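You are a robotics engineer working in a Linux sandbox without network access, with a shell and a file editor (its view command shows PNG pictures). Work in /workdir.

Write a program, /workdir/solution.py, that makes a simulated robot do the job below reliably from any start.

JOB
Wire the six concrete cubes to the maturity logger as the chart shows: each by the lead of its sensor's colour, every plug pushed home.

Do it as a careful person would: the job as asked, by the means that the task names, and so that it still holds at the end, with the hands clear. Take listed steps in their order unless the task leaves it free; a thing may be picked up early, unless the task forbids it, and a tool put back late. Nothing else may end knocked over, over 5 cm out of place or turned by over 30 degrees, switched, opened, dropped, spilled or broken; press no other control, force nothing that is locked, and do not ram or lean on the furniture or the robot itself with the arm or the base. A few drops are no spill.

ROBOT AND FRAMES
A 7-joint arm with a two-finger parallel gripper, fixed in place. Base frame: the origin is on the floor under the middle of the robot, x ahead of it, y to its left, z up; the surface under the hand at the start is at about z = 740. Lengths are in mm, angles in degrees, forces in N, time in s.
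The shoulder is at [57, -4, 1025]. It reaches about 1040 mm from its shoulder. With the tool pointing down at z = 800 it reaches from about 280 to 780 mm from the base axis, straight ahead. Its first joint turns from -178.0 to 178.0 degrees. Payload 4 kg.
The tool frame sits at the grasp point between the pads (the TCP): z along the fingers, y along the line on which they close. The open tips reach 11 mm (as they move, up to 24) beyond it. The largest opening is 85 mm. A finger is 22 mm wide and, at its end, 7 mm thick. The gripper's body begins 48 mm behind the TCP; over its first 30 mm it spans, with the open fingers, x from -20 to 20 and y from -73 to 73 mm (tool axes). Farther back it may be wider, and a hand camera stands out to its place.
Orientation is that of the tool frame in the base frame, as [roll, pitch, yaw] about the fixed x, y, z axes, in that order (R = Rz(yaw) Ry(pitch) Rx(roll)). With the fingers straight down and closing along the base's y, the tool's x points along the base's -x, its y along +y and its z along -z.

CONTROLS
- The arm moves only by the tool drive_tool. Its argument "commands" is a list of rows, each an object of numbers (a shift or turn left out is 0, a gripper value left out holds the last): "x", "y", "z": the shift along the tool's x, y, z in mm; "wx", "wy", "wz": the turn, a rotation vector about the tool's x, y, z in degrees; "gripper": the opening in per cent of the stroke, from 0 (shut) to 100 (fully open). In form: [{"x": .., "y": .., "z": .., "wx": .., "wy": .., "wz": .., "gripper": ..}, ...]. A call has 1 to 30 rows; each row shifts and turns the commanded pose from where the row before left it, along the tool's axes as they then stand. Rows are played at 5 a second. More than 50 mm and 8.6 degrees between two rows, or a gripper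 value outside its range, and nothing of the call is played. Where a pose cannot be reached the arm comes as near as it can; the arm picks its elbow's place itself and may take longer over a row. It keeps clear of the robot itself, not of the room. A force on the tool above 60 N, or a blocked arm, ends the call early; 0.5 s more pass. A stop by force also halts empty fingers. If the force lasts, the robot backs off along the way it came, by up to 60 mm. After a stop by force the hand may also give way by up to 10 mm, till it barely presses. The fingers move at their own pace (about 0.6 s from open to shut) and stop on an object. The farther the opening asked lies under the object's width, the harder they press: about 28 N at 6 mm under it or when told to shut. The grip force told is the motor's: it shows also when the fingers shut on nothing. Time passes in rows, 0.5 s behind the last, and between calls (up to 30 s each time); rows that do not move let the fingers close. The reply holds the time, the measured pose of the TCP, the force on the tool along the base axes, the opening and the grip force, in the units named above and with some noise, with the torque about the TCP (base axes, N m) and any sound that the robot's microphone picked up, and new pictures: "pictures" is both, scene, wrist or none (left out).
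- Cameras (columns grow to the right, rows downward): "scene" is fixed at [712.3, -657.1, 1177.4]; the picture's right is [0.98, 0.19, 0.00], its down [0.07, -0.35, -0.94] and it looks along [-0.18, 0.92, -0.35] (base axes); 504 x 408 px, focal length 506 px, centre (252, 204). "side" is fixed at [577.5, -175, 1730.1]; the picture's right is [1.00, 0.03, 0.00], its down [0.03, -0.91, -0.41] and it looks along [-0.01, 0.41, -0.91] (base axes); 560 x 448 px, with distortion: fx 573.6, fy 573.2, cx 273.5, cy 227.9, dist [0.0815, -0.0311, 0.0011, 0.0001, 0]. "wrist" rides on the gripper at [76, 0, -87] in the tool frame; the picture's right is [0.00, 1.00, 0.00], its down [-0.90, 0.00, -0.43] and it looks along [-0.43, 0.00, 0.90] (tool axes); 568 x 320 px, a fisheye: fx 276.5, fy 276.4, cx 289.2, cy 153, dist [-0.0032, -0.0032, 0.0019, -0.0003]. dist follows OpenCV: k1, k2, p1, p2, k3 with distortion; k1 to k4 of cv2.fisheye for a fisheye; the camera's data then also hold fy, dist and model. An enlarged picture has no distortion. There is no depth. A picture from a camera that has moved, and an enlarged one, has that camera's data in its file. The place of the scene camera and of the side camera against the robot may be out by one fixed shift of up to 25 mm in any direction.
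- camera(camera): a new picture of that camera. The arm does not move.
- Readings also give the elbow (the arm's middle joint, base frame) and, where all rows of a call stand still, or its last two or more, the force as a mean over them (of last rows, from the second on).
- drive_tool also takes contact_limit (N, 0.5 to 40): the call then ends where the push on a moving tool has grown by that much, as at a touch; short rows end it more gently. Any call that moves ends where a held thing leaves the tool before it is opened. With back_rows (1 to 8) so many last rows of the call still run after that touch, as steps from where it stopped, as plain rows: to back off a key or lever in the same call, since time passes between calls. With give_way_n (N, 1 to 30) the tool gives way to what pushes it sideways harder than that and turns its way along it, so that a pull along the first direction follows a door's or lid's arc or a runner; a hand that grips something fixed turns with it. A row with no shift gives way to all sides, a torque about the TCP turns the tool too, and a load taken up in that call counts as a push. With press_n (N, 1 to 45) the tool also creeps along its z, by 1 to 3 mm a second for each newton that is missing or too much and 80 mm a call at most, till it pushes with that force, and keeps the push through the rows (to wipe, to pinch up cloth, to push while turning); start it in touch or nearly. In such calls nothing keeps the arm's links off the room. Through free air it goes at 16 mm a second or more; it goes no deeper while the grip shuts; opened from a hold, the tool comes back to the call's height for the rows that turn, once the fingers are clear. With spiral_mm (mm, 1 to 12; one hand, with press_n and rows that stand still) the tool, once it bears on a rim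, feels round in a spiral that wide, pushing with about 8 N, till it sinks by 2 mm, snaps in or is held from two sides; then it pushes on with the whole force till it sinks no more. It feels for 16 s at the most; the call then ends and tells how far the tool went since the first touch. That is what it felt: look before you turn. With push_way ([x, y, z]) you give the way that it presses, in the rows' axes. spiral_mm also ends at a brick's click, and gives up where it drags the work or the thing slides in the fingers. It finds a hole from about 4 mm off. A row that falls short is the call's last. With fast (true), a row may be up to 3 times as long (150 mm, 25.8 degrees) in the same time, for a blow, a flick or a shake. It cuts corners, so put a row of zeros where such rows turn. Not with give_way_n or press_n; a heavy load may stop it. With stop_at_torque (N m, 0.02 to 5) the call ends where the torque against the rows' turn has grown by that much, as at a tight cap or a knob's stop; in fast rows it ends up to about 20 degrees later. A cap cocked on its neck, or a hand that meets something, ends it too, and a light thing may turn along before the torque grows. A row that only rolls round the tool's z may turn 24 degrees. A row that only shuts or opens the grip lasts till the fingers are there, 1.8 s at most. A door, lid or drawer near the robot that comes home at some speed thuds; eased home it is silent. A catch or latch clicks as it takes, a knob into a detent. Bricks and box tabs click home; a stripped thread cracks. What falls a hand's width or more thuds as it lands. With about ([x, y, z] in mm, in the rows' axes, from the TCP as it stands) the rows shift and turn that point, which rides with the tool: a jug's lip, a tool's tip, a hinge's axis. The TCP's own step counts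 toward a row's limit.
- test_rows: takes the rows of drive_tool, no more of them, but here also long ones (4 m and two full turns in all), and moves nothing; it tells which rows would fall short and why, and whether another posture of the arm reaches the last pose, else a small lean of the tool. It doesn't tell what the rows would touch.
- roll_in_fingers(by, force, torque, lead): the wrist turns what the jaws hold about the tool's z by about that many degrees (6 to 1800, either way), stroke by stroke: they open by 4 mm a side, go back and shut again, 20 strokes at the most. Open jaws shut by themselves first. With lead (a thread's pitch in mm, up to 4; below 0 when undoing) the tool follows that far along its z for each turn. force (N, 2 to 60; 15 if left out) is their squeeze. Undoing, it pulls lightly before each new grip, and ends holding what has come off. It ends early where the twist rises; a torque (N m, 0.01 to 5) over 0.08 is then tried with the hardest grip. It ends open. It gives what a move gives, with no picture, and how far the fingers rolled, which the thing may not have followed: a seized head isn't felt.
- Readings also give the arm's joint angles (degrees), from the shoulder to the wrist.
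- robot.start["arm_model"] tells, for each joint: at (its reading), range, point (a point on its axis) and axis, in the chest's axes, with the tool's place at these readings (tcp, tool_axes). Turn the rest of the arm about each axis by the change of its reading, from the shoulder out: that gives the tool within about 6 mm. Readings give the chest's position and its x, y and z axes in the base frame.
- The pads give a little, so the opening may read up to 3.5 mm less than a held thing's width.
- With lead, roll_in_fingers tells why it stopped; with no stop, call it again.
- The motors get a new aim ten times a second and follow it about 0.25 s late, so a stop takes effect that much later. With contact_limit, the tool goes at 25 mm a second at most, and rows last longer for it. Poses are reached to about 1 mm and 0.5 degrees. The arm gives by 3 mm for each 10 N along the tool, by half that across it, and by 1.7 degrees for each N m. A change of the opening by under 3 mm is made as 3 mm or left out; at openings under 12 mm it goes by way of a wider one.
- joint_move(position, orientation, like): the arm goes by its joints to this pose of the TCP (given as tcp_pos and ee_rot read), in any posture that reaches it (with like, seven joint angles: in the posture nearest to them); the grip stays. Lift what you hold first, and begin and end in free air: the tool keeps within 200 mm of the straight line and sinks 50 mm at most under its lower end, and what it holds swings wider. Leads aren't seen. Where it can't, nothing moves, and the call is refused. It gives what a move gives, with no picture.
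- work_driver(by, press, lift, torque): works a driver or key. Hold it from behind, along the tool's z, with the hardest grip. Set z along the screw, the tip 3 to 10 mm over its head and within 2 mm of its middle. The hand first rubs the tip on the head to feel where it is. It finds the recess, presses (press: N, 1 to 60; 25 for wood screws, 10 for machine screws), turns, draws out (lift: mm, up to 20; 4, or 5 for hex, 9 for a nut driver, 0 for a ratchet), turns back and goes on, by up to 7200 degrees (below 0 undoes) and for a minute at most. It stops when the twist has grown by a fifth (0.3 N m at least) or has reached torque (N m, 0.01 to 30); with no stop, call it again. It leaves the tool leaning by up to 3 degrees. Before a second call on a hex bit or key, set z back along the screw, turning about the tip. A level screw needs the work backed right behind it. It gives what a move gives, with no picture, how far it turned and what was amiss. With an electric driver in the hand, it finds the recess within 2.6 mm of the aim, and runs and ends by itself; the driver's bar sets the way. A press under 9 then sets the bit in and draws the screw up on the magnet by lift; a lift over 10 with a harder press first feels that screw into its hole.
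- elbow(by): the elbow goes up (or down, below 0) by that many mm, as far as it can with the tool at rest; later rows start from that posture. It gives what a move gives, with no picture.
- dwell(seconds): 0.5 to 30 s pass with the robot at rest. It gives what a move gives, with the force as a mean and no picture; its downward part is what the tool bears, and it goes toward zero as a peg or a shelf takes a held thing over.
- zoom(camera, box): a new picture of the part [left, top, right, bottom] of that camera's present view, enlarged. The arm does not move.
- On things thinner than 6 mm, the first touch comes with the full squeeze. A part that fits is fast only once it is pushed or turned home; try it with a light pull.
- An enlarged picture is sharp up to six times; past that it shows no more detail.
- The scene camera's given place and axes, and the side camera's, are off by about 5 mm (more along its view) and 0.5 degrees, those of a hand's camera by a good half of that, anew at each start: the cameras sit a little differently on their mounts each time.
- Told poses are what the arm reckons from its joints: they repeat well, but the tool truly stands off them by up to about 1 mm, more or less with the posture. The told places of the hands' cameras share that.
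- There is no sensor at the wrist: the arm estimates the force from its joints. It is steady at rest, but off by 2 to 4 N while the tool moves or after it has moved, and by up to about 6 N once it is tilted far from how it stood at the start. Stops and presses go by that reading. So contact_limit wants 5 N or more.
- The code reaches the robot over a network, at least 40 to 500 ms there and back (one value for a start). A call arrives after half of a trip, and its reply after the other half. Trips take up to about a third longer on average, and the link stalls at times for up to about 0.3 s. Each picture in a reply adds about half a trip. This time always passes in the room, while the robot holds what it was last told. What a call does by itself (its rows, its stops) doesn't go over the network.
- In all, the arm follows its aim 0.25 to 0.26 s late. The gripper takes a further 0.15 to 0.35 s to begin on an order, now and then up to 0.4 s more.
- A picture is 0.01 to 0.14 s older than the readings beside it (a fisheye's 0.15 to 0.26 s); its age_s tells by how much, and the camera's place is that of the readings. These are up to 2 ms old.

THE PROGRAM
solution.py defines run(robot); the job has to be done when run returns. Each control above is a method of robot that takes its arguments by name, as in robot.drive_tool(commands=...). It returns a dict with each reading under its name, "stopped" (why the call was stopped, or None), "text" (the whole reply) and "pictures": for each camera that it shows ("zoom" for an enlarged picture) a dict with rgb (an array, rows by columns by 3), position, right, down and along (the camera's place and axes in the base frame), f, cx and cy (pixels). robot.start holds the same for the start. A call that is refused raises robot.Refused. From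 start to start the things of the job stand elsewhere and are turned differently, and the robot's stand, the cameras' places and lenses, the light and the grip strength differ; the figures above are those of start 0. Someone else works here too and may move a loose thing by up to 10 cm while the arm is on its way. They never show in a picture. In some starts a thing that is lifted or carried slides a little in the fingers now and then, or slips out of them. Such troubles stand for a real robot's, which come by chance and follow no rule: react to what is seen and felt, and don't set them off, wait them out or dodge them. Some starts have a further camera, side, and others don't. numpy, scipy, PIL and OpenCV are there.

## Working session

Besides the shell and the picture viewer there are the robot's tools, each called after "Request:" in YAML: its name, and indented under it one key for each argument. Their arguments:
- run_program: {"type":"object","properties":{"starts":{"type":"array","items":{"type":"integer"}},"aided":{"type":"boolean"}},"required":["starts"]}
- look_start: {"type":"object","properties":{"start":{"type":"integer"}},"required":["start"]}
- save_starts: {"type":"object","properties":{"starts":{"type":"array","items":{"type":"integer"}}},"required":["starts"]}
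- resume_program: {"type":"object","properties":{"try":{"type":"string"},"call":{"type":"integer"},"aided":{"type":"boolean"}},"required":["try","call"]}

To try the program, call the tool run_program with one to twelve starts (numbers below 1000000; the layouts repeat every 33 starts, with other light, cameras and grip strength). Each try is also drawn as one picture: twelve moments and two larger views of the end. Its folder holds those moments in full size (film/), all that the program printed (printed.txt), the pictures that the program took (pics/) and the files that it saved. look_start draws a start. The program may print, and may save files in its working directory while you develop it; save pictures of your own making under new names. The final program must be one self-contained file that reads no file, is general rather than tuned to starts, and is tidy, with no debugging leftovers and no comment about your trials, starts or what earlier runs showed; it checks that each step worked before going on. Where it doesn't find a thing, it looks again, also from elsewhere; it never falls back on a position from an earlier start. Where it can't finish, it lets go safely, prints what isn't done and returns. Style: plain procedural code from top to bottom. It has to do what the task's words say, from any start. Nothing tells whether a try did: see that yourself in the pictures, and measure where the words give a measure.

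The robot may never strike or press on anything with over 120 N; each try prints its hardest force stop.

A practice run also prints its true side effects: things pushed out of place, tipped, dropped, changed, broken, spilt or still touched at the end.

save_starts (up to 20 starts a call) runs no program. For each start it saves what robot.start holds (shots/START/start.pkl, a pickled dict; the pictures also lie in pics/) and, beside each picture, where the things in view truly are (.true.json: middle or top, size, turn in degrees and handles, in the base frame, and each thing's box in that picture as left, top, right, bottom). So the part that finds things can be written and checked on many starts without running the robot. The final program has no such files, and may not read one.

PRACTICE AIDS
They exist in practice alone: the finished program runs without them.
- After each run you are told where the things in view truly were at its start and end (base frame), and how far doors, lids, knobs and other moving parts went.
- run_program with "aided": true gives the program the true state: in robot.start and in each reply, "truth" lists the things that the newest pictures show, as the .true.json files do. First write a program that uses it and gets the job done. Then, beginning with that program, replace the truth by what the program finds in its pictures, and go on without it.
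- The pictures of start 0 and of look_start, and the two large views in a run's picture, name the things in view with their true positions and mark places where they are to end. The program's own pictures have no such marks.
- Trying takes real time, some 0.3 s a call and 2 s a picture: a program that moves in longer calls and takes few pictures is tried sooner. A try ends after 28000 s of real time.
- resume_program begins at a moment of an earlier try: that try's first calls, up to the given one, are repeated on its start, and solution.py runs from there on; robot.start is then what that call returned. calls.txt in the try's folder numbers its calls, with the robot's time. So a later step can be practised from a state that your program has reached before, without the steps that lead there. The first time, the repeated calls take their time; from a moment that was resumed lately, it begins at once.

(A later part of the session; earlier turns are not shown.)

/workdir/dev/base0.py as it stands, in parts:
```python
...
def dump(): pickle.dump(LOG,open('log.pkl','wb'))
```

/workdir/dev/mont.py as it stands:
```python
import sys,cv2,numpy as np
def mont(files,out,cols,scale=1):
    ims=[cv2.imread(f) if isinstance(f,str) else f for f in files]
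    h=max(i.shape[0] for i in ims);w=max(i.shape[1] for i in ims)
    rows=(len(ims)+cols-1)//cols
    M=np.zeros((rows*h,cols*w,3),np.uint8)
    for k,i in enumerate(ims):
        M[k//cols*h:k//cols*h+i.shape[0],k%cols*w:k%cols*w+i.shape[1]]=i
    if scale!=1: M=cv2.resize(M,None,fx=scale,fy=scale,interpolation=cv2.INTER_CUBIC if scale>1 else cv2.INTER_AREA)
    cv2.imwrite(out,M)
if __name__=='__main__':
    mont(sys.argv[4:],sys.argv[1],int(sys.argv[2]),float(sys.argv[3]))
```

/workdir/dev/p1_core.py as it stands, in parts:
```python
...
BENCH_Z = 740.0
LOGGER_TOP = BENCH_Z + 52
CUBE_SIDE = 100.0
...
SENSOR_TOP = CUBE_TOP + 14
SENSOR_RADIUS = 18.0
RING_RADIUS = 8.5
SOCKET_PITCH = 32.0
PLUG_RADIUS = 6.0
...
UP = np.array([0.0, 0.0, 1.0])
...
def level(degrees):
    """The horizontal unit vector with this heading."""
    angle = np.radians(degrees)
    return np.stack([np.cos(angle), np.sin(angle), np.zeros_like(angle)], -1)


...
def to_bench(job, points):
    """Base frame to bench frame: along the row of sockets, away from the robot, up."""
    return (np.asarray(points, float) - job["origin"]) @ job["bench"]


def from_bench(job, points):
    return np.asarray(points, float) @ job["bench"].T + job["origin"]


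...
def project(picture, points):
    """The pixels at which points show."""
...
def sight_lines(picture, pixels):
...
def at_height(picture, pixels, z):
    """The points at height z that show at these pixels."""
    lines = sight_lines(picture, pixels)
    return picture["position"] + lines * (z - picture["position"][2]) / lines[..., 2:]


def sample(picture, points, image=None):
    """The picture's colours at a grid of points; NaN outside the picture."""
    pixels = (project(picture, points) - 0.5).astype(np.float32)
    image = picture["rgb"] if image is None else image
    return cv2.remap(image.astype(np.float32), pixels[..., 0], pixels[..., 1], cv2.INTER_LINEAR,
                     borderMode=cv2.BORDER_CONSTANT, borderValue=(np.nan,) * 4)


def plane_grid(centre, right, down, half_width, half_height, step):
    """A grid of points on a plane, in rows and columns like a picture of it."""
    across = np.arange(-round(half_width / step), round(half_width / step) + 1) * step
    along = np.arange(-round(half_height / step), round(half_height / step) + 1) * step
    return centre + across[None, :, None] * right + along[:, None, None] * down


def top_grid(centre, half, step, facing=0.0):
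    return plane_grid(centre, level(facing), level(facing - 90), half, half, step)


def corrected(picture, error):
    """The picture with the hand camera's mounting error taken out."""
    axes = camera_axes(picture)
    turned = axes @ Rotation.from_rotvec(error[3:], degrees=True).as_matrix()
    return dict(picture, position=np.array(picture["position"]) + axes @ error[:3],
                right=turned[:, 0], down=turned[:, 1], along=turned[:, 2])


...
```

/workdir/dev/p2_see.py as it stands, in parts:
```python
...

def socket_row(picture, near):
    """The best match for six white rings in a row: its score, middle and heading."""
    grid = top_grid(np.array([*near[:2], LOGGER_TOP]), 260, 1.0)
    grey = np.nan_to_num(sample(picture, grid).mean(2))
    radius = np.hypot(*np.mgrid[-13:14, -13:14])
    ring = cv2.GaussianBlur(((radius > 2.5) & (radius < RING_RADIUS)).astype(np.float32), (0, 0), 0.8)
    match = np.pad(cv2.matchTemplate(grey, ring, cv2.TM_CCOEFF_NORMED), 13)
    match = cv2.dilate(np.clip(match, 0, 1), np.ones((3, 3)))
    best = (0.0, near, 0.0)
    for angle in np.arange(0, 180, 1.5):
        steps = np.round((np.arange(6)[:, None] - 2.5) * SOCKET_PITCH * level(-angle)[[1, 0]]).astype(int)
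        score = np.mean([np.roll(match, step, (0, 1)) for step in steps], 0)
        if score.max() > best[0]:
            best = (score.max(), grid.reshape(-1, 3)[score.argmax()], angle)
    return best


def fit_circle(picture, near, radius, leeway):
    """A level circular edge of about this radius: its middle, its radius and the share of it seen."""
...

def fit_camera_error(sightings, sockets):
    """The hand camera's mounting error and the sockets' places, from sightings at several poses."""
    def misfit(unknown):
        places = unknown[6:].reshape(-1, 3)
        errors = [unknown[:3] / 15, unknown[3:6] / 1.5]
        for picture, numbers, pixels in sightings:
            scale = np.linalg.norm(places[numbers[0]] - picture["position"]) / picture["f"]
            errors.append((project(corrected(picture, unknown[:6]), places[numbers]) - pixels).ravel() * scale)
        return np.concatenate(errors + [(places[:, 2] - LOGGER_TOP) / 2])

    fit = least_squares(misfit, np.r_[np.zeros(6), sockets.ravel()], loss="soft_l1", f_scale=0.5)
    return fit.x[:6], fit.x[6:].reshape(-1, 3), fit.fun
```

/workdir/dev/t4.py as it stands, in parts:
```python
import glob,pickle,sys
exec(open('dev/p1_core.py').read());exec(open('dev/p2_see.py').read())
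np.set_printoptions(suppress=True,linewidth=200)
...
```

View /workdir/dev/a.png

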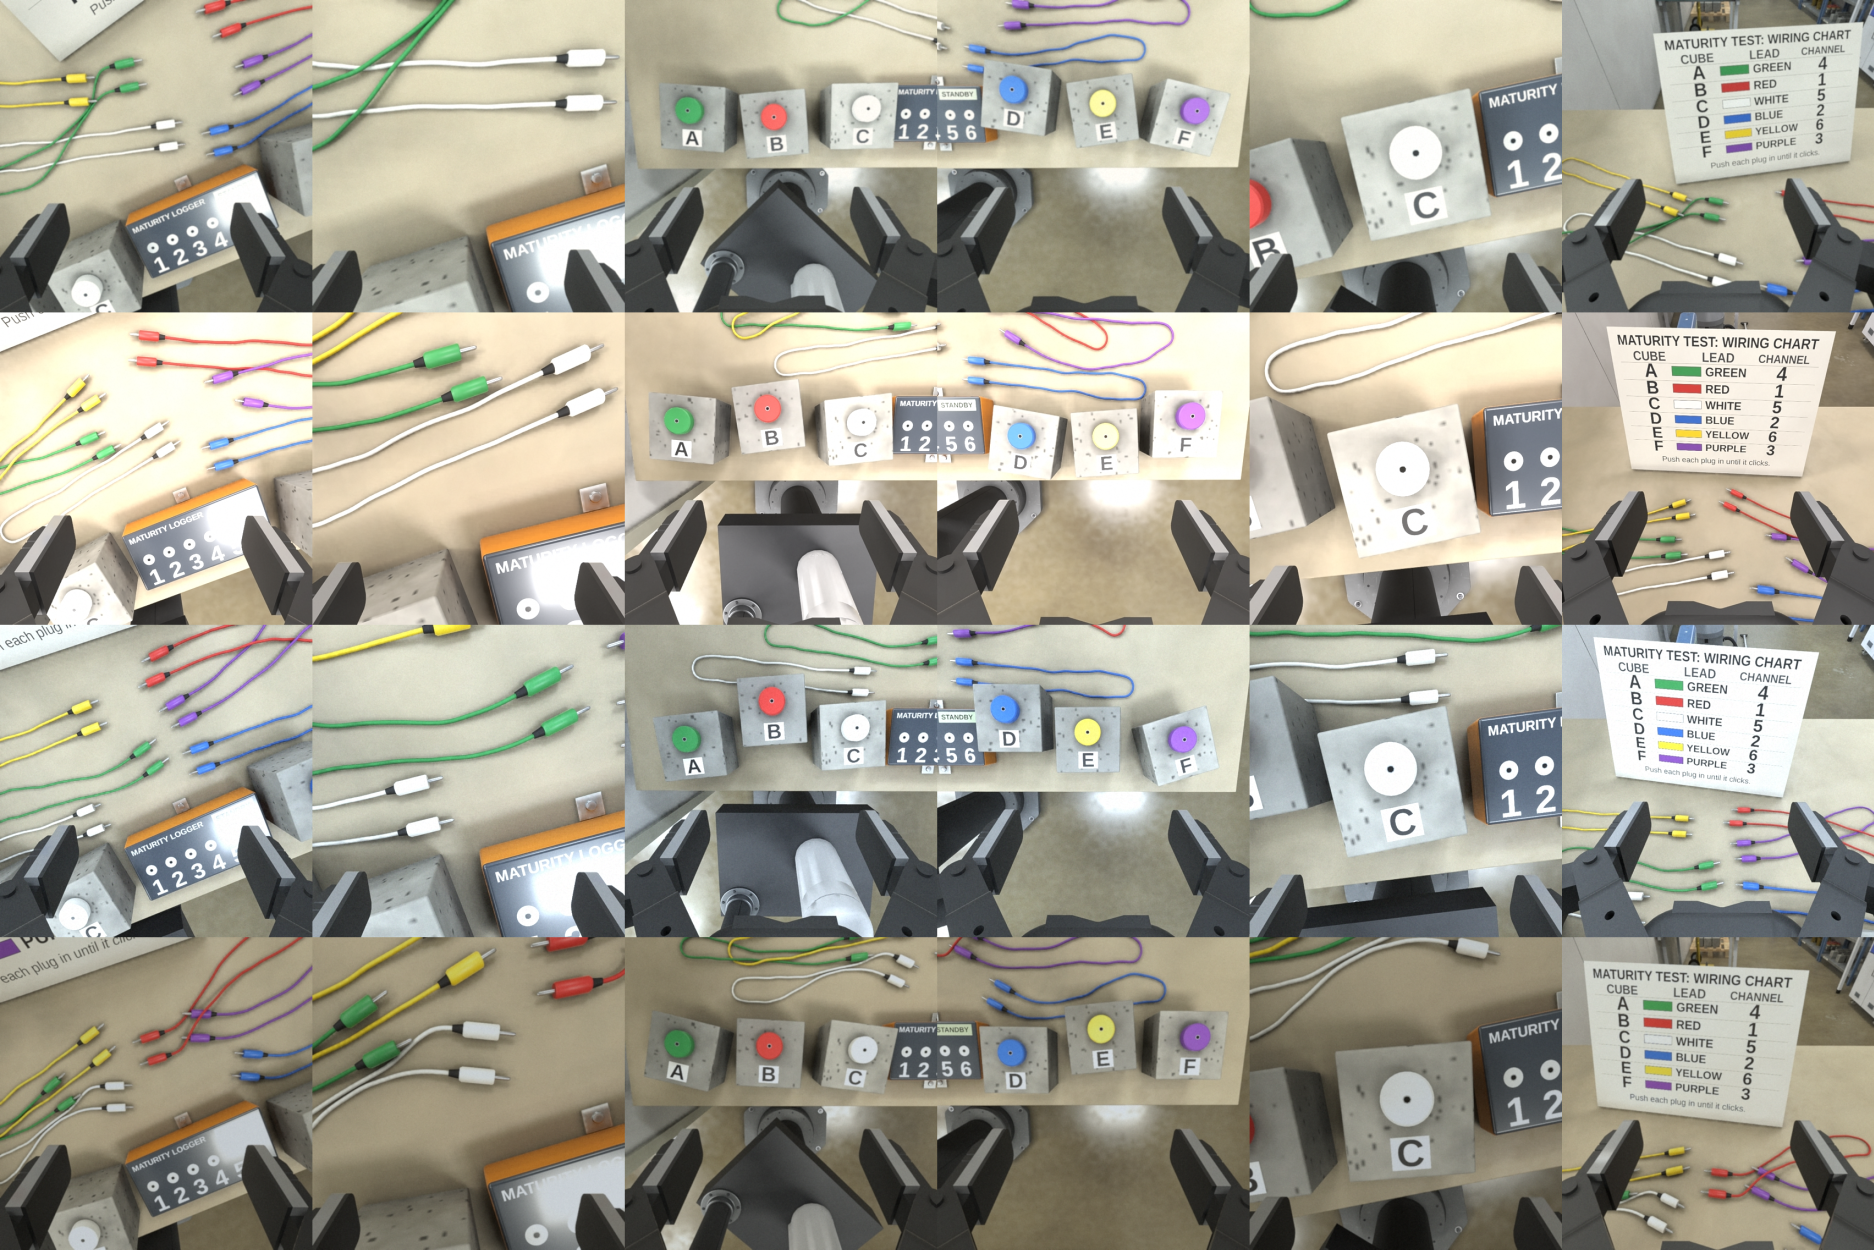

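```bash
cd /workdir; python3 - <<'E'
s=open('dev/p1_core.py').read()
s=s.replace("LOGGER_TOP = BENCH_Z + 52","LOGGER_TOP = BENCH_Z + 51.3").replace("SOCKET_PITCH = 32.0","SOCKET_PITCH = 33.0").replace("RING_RADIUS = 8.5","RING_RADIUS = 8.7")
open('dev/p1_core.py','w').write(s)
s=open('dev/p2_see.py').read()
s=s[:s.index('def fit_camera_error')]+'''def socket_places(middle, angle):
    return middle + (np.arange(6)[:, None] - 2.5) * SOCKET_PITCH * level(angle)


def ring_sighting(picture, middle, angle):
    """Which of the logger's rings show clearly, and at which pixels."""
    score, seen, _ = socket_row(picture, middle, 110, [angle])
    guess = seen if score > 0.6 and np.linalg.norm(seen - middle) < 15 else middle
    fits = [fit_circle(picture, place, RING_RADIUS, 4) for place in socket_places(guess, angle)]
    clear = [k for k, (_, radius, share) in enumerate(fits) if share > 0.6 and abs(radius - RING_RADIUS) < 0.7]
    return picture, clear, project(picture, np.array([fit[0] for fit in fits]))[clear]


def fit_logger(sightings, middle, angle):
    """The hand camera's mounting error and the logger's middle and heading, from several views."""
    def misfit(unknown):
        places = socket_places(unknown[6:9], unknown[9])
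        errors = [unknown[:3] / 20, unknown[3:6] / 2, [(unknown[8] - LOGGER_TOP) / 2]]
        for picture, clear, pixels in sightings:
            scale = np.linalg.norm(middle - picture["position"]) / picture["f"]
            errors.append((project(corrected(picture, unknown[:6]), places[clear]) - pixels).ravel() * scale)
        return np.concatenate(errors)

    fit = least_squares(misfit, np.r_[np.zeros(6), middle, angle], loss="soft_l1", f_scale=0.5)
    return fit.x[:6], fit.x[6:9], fit.x[9]
'''
s=s.replace("def socket_row(picture, near):","def socket_row(picture, near, half, angles):").replace("LOGGER_TOP]), 260, 1.0)","LOGGER_TOP]), half, 1.0)").replace("for angle in np.arange(0, 180, 1.5):","for angle in angles:")
open('dev/p2_see.py','w').write(s)
E
cat > dev/ds.py <<'E'
import glob,pickle,sys,os,json
for _f in sorted(glob.glob('/workdir/dev/p[0-9]_*.py')): exec(open(_f).read())
from mont import mont
np.set_printoptions(suppress=True,linewidth=200)
def load():
    if os.path.exists('dev/ds.pkl'): return pickle.load(open('dev/ds.pkl','rb'))
    out={}
    for f in sorted(glob.glob('runs/007_*/data.pkl')):
        D=pickle.load(open(f,'rb'));centre,angle=D.pop('frame')
        e,m,a=fit_logger([ring_sighting(D[k],centre,angle) for k in ['log%d'%i for i in range(5)]+['over']],centre,angle)
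        s=int(f.split('start')[1].split('/')[0]);print(s,e.round(2),m.round(1),round(a,2))
        out[s]=({k:corrected(p,e) for k,p in D.items()},{'origin':m*[1,1,0],'bench':np.c_[level(a),level(a+90),UP],'angle':a})
    pickle.dump(out,open('dev/ds.pkl','wb'));return out
def u8(a): return np.clip(np.nan_to_num(a),0,255).astype(np.uint8)[...,::-1].copy()
E
cat > dev/t5.py <<'E'
from ds import *
DS=load()
D,job=DS[6]
p=D['chart'];c=(np.array([[1585,961],[1809,971],[1781,1127],[1596,1105]])-[1562,937])/0.55
B=at_height(p,c[2:],740);print(to_bench(job,B),np.linalg.norm(B[0]-B[1]))
r=(B[0]-B[1])/np.linalg.norm(B[0]-B[1]);back=np.cross(UP,r)
for lean in (20,25,30,35):
    up=UP*np.cos(np.radians(lean))+back*np.sin(np.radians(lean));n=np.cross(r,up)
    L=sight_lines(p,c[:2]);T=p['position']+L*(((B[0]-p['position'])@n)/(L@n))[:,None]
    print(lean,np.linalg.norm(T[0]-T[1]),(T-B[1])@up,(T-B[1])@r)
lean=30;up=UP*np.cos(np.radians(lean))+back*np.sin(np.radians(lean))
ims=[u8(sample(p,plane_grid(B.mean(0)+up*150,r,-up,250,175,1)))]
ims.append(u8(sample(D['log0'],plane_grid(from_bench(job,[0,0,LOGGER_TOP]),job['bench'][:,0],-job['bench'][:,1],125,87.5,0.5))))
def hole(p,near):
    g=top_grid(near,25,0.25);im=np.nan_to_num(sample(p,g),nan=0).max(2)
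    rr=np.hypot(*np.mgrid[-40:41,-40:41])*0.25;m=np.pad(cv2.matchTemplate(im,(rr>2.2).astype(np.float32),cv2.TM_CCOEFF_NORMED),40)
    return g.reshape(-1,3)[m.argmax()]
for s in (6,7,1):
  D,job=DS[s]
  for i,u in enumerate((-425,-300,-180,180,300,425)):
    best=None
    for dv in (-20,0,20,40):
        h=hole(D['cube%d'%i],from_bench(job,[u,dv,SENSOR_TOP]));c,rad,sh=fit_circle(D['cube%d'%i],h,18,3)
        if best is None or sh>best[2]:best=(h,rad,sh)
    h=best[0];pa,pb=D['cube%d'%i],D['row%d'%(i//3)];h2=hole(pb,h)
    a=sight_lines(pa,project(pa,h));b=sight_lines(pb,project(pb,h2));t=np.linalg.lstsq(np.c_[a,-b],pb['position']-pa['position'],rcond=None)[0]
    print(s,i,to_bench(job,pa['position']+a*t[0]).round(1),round(best[1],2),round(best[2],2),np.degrees(np.arccos(a@b)).round())
    if s==6 and i==1:
        h=at_height(pa,project(pa,h),853);h[2]=840;ims.append(u8(sample(pa,plane_grid(h,job['bench'][:,0],-job['bench'][:,1],125,87.5,0.5))))
mont(ims,'dev/a.png',3)
E
python3 dev/t5.py
```

```text
0 [-2.89  1.45 -0.32  0.12  0.02 -0.14] [522.1  70.6 789.9] 314.77
1 [ 2.21  0.28  1.53 -0.02 -0.53  0.02] [487.6 248.3 790.9] 314.79
11 [ 2.32  0.8  -1.68  0.13  0.13 -0.1 ] [488.1 106.4 791.3] 315.44
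13 [-0.24 -0.03  6.52 -0.66 -0.19 -0.11] [ 321.  -220.5  789.6] 270.02
15 [ 2.07 -1.27  1.25 -0.31  0.06 -0.13] [ 370.6 -369.5  791. ] 270.1
18 [ 3.79  1.79 -6.34  0.16 -0.28  0.22] [523.9 212.7 790.6] 314.94
19 [-0.32 -0.92  4.39 -0.   -0.19 -0.02] [320.6 370.2 791.4] -0.09
2 [ 0.01  1.13  3.42  0.18 -0.35  0.12] [ 371.2 -219.1  790.7] 269.91
4 [-0.14 -2.05  0.24 -0.17  0.35 -0.17] [ 369.8 -369.9  790.9] 269.94
6 [-0.24 -0.91  5.88 -0.19  0.06 -0.16] [488.4 106.1 791.5] 314.99
7 [-1.15  2.46 -2.97  0.38 -0.13 -0.15] [ 320.2 -220.5  791.1] 269.98
[[ 140.59372349  303.55987523  740.        ]
 [-283.81868039  361.42598853  740.        ]] 428.33908955659234
20 371.5011073702218 [294.31221049 294.78021967] [ 44.83367387 416.33448644]
25 397.4202747922091 [297.45886253 297.96491893] [ 25.45795292 422.87790552]
30 424.10646791483987 [303.00449569 303.55464811] [  5.50998493 429.61609602]
35 452.02475914564826 [311.17404842 311.77627988] [-15.35774079 436.66661718]
6 0 [-426.5   38.8  838.1] 17.74 0.35 21.0
6 1 [-313.2    7.3  867.6] 18.75 1.0 3.0
6 2 [-180.     1.5  859.1] 18.88 1.0 21.0
6 3 [184.6  -3.3 854.3] 18.74 0.93 22.0
6 4 [312.9  29.2 848. ] 18.86 1.0 1.0
6 5 [431.8  30.  879.2] 18.25 0.33 23.0
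7 0 [-439.7   -4.2  854.8] 18.36 0.83 20.0
7 1 [-311.8   51.   848.8] 18.17 0.68 2.0
7 2 [-188.4   12.7  856. ] 18.9 1.0 21.0
7 3 [172.8  40.  856. ] 18.75 0.97 20.0
7 4 [293.7   7.5 865.8] 18.89 1.0 2.0
7 5 [435.2  -2.9 855.6] 18.33 0.82 20.0
1 0 [-443.1    2.8  858.9] 18.38 0.85 20.0
1 1 [-317.3   12.6  802.3] 18.75 1.0 2.0
1 2 [-184.1   -4.2  855.8] 18.88 1.0 22.0
1 3 [176.4 -22.6 856.5] 18.44 0.82 21.0
1 4 [313.4 -23.3 851.8] 18.84 0.99 4.0
1 5 [437.7  31.6 854.3] 18.23 0.78 20.0
```

View /workdir/dev/a.png

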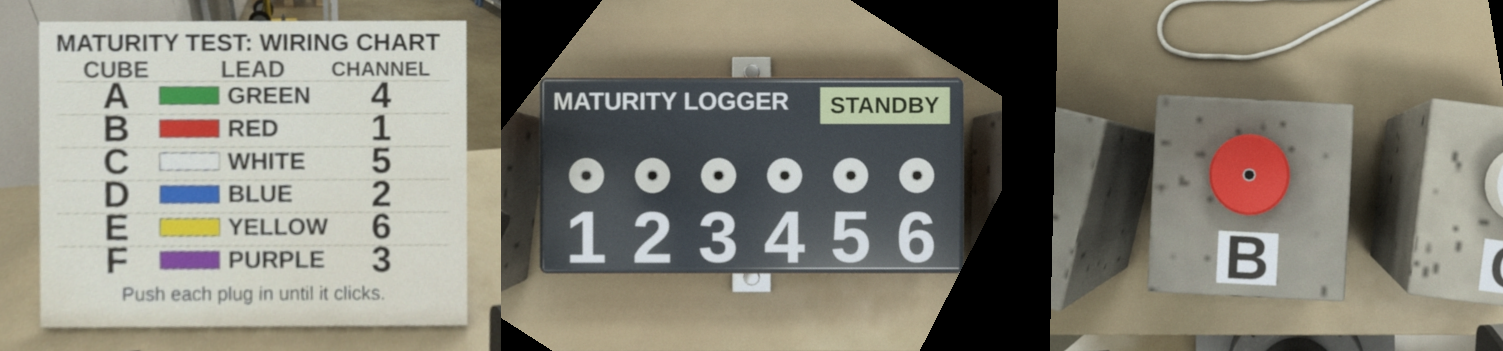

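```bash
cd /workdir; ls dev runs; cat dev/p1_core.py
```

```text
dev:
a.png
b.png
base0.py
c.png
cal.pkl
ds.pkl
ds.py
e1.py
e2.py
e3.py
e4.py
kin0.py
mont.py
p1_core.py
p2_see.py
show.py
t1.py
t2.py
t3.py
t4.py
t5.py
util0.py

runs:
003_start0
004_start0
005_start0
006_start5
007_start0
007_start1
007_start11
007_start13
007_start15
007_start18
007_start19
007_start2
007_start4
007_start6
007_start7
"""Wire six concrete cubes to the maturity logger as its chart shows."""
import cv2
import numpy as np
from scipy.optimize import least_squares, linear_sum_assignment
from scipy.spatial.transform import Rotation

# Sizes of the things on the bench, in mm.
BENCH_Z = 740.0
LOGGER_TOP = BENCH_Z + 51.3
CUBE_SIDE = 100.0
CUBE_TOP = BENCH_Z + CUBE_SIDE
SENSOR_TOP = CUBE_TOP + 14
SENSOR_RADIUS = 18.0
RING_RADIUS = 8.7
SOCKET_PITCH = 33.0
PLUG_RADIUS = 6.0
PLUG_Z = BENCH_Z + PLUG_RADIUS
UP = np.array([0.0, 0.0, 1.0])
CAMERA_PLACE = np.array([76.0, 0.0, -87.0])


# ---------------------------------------------------------------- geometry

def wrap(degrees):
    return (degrees + 180.0) % 360.0 - 180.0


def heading(vector):
    vector = np.asarray(vector, float)
    return np.degrees(np.arctan2(vector[..., 1], vector[..., 0]))


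def level(degrees):
    """The horizontal unit vector with this heading."""
    angle = np.radians(degrees)
    return np.stack([np.cos(angle), np.sin(angle), np.zeros_like(angle)], -1)


def hand_axes(pose):
    """The tool's axes for poses [x, y, z, facing, tilt, roll].

    The camera's side of the hand points to the heading 'facing'; 'tilt' swings the
    fingers towards that heading and 'roll' leans the hand sideways about it.
    """
    pose = np.asarray(pose, float)
    angles = np.stack([pose[..., 3], pose[..., 5], -pose[..., 4]], -1)
    return Rotation.from_euler("ZXY", angles, degrees=True).as_matrix() * [1, -1, -1]


def pose_with(point, place, facing, tilt, roll=0.0):
    """The poses that put a point given in the tool's frame at a place."""
    angles = np.stack(np.broadcast_arrays(facing, tilt, roll), -1).astype(float)
    pose = np.concatenate([np.zeros_like(angles), angles], -1)
    pose[..., :3] = place - (hand_axes(pose) @ np.asarray(point, float)[..., None])[..., 0]
    return pose


def shifted(pose, by):
    pose = np.array(pose, float)
    pose[..., :3] += by
    return pose


def present_pose(job):
    reading = job["reading"]
    axes = Rotation.from_euler("xyz", reading["ee_rot"], degrees=True).as_matrix()
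    facing, roll, pitch = Rotation.from_matrix(axes * [1, -1, -1]).as_euler("ZXY", degrees=True)
    return np.array([*reading["tcp_pos"], facing, -pitch, roll])


def to_bench(job, points):
    """Base frame to bench frame: along the row of sockets, away from the robot, up."""
    return (np.asarray(points, float) - job["origin"]) @ job["bench"]


def from_bench(job, points):
    return np.asarray(points, float) @ job["bench"].T + job["origin"]


# ---------------------------------------------------------------- pictures

def camera_axes(picture):
    return np.array([picture["right"], picture["down"], picture["along"]], float).T


def project(picture, points):
    """The pixels at which points show."""
    seen = (np.asarray(points, float) - picture["position"]) @ camera_axes(picture)
    off_axis = np.maximum(np.hypot(seen[..., 0], seen[..., 1]), 1e-9)
    if picture.get("model") == "fisheye":
        scale = np.arctan2(off_axis, seen[..., 2]) / off_axis
    else:
        scale = 1 / np.maximum(seen[..., 2], 1e-3)
    return seen[..., :2] * (scale * picture["f"])[..., None] + [picture["cx"], picture["cy"]]


def sight_lines(picture, pixels):
    flat = (np.asarray(pixels, float) - [picture["cx"], picture["cy"]]) / picture["f"]
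    if picture.get("model") == "fisheye":
        angle = np.maximum(np.linalg.norm(flat, axis=-1, keepdims=True), 1e-9)
        lines = np.concatenate([flat * np.sin(angle) / angle, np.cos(angle)], -1)
    else:
        lines = np.concatenate([flat, np.ones_like(flat[..., :1])], -1)
    lines = lines @ camera_axes(picture).T
    return lines / np.linalg.norm(lines, axis=-1, keepdims=True)


def at_height(picture, pixels, z):
    """The points at height z that show at these pixels."""
    lines = sight_lines(picture, pixels)
    return picture["position"] + lines * (z - picture["position"][2]) / lines[..., 2:]


def sample(picture, points, image=None):
    """The picture's colours at a grid of points; NaN outside the picture."""
    pixels = (project(picture, points) - 0.5).astype(np.float32)
    image = picture["rgb"] if image is None else image
    return cv2.remap(image.astype(np.float32), pixels[..., 0], pixels[..., 1], cv2.INTER_LINEAR,
                     borderMode=cv2.BORDER_CONSTANT, borderValue=(np.nan,) * 4)


def plane_grid(centre, right, down, half_width, half_height, step):
    """A grid of points on a plane, in rows and columns like a picture of it."""
    across = np.arange(-round(half_width / step), round(half_width / step) + 1) * step
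    along = np.arange(-round(half_height / step), round(half_height / step) + 1) * step
    return centre + across[None, :, None] * right + along[:, None, None] * down


def top_grid(centre, half, step, facing=0.0):
    return plane_grid(centre, level(facing), level(facing - 90), half, half, step)


def corrected(picture, error):
    """The picture with the hand camera's mounting error taken out."""
    axes = camera_axes(picture)
    turned = axes @ Rotation.from_rotvec(error[3:], degrees=True).as_matrix()
    return dict(picture, position=np.array(picture["position"]) + axes @ error[:3],
                right=turned[:, 0], down=turned[:, 1], along=turned[:, 2])


def close_up(job, centre, radius):
    """An enlarged picture, by the hand camera, of a ball round a place."""
    lens, pose = job["lens"], present_pose(job)
    axes = hand_axes(pose)
    in_tool = (np.asarray(centre, float) - pose[:3]) @ axes
    column, row = project(lens, in_tool)
    half = lens["f"] * np.arctan(radius / np.linalg.norm(in_tool - lens["position"]))
    height, width = lens["rgb"].shape[:2]
    half = min(max(half, 30.0), height / 2)
    column, row = np.clip(column, half, width - half), np.clip(row, half, height - half)
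    box = [float(v) for v in (column - half, row - half, column + half, row + half)]
    picture = job["robot"].zoom(camera="wrist", box=box)["pictures"]["zoom"]
    return corrected(picture, job["camera error"])


def lens_in_tool(job):
    """The hand camera's plain picture, with its place and axes in the tool's frame."""
    picture, pose = job["reading"]["pictures"]["wrist"], present_pose(job)
    axes = hand_axes(pose)
    lens = dict(picture, position=(np.array(picture["position"]) - pose[:3]) @ axes)
    for name in ("right", "down", "along"):
        lens[name] = np.array(picture[name]) @ axes
    return lens


# ---------------------------------------------------------------- reach and room

def arm_sizes(start):
    model = start["arm_model"]
    points = np.array(model["point"]) + start["chest position"]
    tcp = np.array(model["tcp"]) + start["chest position"]
    return {"shoulder": np.array([points[0, 0], points[0, 1], points[1, 2]]),
            "upper": np.linalg.norm(points[3] - points[1]),
            "fore": np.linalg.norm(points[5] - points[3]),
            "hand": np.linalg.norm(tcp - points[5]),
            "range": np.array(model["range"])}


def posture(job, poses):
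    """The joint angles for poses with the elbow up, and their least distance from a limit."""
    arm, poses = job["arm"], np.atleast_2d(poses)
    axes = hand_axes(poses)
    wrist = poses[:, :3] - arm["hand"] * axes[:, :, 2] - arm["shoulder"]
    span, upper, fore = np.linalg.norm(wrist, axis=1), arm["upper"], arm["fore"]
    bend = np.arccos(np.clip((span ** 2 - upper ** 2 - fore ** 2) / (2 * upper * fore), -1, 1))
    lean = np.arccos(wrist[:, 2] / span) - np.arctan2(fore * np.sin(bend), upper + fore * np.cos(bend))
    swing = np.arctan2(wrist[:, 1], wrist[:, 0])
    forearm = Rotation.from_euler("ZY", np.c_[swing, lean + bend]).as_matrix()
    rest = forearm.transpose(0, 2, 1) @ axes * [-1, -1, 1]
    joints = np.degrees(np.c_[swing, lean, 0 * swing, bend, -np.arctan2(rest[:, 1, 2], rest[:, 0, 2]),
                              np.arccos(np.clip(rest[:, 2, 2], -1, 1)), -np.arctan2(rest[:, 2, 1], -rest[:, 2, 0])])
    spare = np.minimum(joints - arm["range"][:, 0], arm["range"][:, 1] - joints).min(1)
    return joints, np.minimum.reduce([spare, joints[:, 3] - 15, joints[:, 5] - 15])


def hand_balls(opening):
    """Balls [x, y, z, radius] in the tool's frame that cover the hand."""
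    inner = opening / 2
    balls = [(x, inner + 3.5, z, 3.5) for x in (-7.5, 0, 7.5) for z in (19.5, 12, 4, -4, -11)]
    balls += [(x, inner + 10, z, 4) for x in (-6, 6) for z in (13, 4, -5)]
    for part in np.linspace(0, 1, 6):
        balls += [(x, (inner + 20) * (1 - part) + 61 * part, -20 - 42 * part, 7) for x in (-8, 8)]
        balls += [(x, (inner + 6) * (1 - part) + 14 * part, -20 - 45 * part, 7) for x in (-13, 13)]
    balls += [(0, 45, -70, 14), (0, 22, -72, 20)]
    balls += [(-45, 9, z, 11) for z in (-74, -86, -98)] + [(60, 30, -154, 20)]
    balls += [(x, -y, z, radius) for x, y, z, radius in balls]
    balls += [(80, 0, -84, 19), (55, 0, -99, 10), (60, 0, -154, 20)]
    balls += [(27 * np.cos(a), 27 * np.sin(a), -94, 11) for a in np.arange(12) * np.pi / 6]
    balls += [(0, 0, z, 42) for z in range(-125, -280, -30)] + [(0, 0, -310, 60)]
    return np.array(balls, float)


def block(centre, facing, size, lean=0.0):
    """An obstacle: a box with its middle, its axes and half its size."""
    axes = Rotation.from_euler("ZX", [facing, -lean], degrees=True).as_matrix()
    return np.asarray(centre, float), axes, np.asarray(size, float) / 2


def room_for(points, radii, blocks):
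    """The least gap between each set of balls and the obstacles."""
    gap = np.full(points.shape[:-2], np.inf)
    for centre, axes, half in blocks:
        beyond = np.abs((points - centre) @ axes) - half
        distance = np.linalg.norm(np.maximum(beyond, 0), axis=-1) + np.minimum(beyond.max(-1), 0)
        gap = np.minimum(gap, (distance - radii).min(-1))
    return gap


def hand_room(job, poses, opening):
    """For each pose, the hand's gap to the things on the bench and to the bench itself."""
    poses, balls = np.atleast_2d(poses), hand_balls(opening)
    points = poses[:, None, :3] + balls[:, :3] @ hand_axes(poses).transpose(0, 2, 1)
    gap = room_for(points, balls[:, 3], job["obstacles"].values())
    behind_pads = balls[:, 2] < -15
    above_bench = (points[:, behind_pads, 2] - balls[behind_pads, 3]).min(1) - BENCH_Z
    return np.minimum(gap, above_bench)


# ---------------------------------------------------------------- moving

def note(job, reading):
    job["reading"] = reading
    return reading


def line_of_poses(job, start, goal, step=40.0, turn=7.5):
    """Poses along a straight line; the wrist turns the way round that its last joint allows."""
    bearings = heading(np.array([start[:3], goal[:3]]) - job["arm"]["shoulder"])
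    change = goal - start
    change[3] = wrap(goal[3] - bearings[1]) - wrap(start[3] - bearings[0]) + wrap(bearings[1] - bearings[0])
    count = max(np.linalg.norm(change[:3]) / step, (np.linalg.norm(change[3:5]) + abs(change[5])) / turn, 1)
    return start + np.linspace(0, 1, int(np.ceil(count)) + 1)[1:, None] * change


def rows_through(start, poses):
    poses = np.vstack([start, poses])
    axes = hand_axes(poses)
    back = axes[:-1].transpose(0, 2, 1)
    shifts = (back @ np.diff(poses[:, :3], axis=0)[:, :, None])[:, :, 0]
    turns = Rotation.from_matrix(back @ axes[1:]).as_rotvec(degrees=True)
    return [dict(zip(("x", "y", "z", "wx", "wy", "wz"), map(float, row))) for row in np.c_[shifts, turns]]


def miss(job, goal):
    """How far the hand is from a pose, with a degree counted as 2 mm."""
    pose = present_pose(job)
    angle = Rotation.from_matrix(hand_axes(pose).T @ hand_axes(goal)).magnitude()
    return np.linalg.norm(pose[:3] - goal[:3]) + 2 * np.degrees(angle)


def follow(job, poses, opening=None, **options):
    """Drive through the poses; True if nothing stopped the arm."""
    rows = rows_through(present_pose(job), poses) + [{"x": 0.0}]
    if opening is not None:
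        rows[0]["gripper"] = float(opening / 0.85)
    for first in range(0, len(rows), 30):
        if note(job, job["robot"].drive_tool(commands=rows[first:first + 30], **options))["stopped"]:
            return False
    return True


def go(job, goal, opening=None, step=40.0, **options):
    return follow(job, line_of_poses(job, present_pose(job), np.array(goal, float), step), opening, **options)


def by_joints(job, goal):
    """Go to a pose by the joints, into the posture with the elbow up."""
    angles = Rotation.from_matrix(hand_axes(goal)).as_euler("xyz", degrees=True)
    try:
        note(job, job["robot"].joint_move(position=goal[:3].tolist(), orientation=angles.tolist(),
                                          like=posture(job, goal)[0][0].tolist()))
    except job["robot"].Refused:
        return False
    return miss(job, goal) < 8
```

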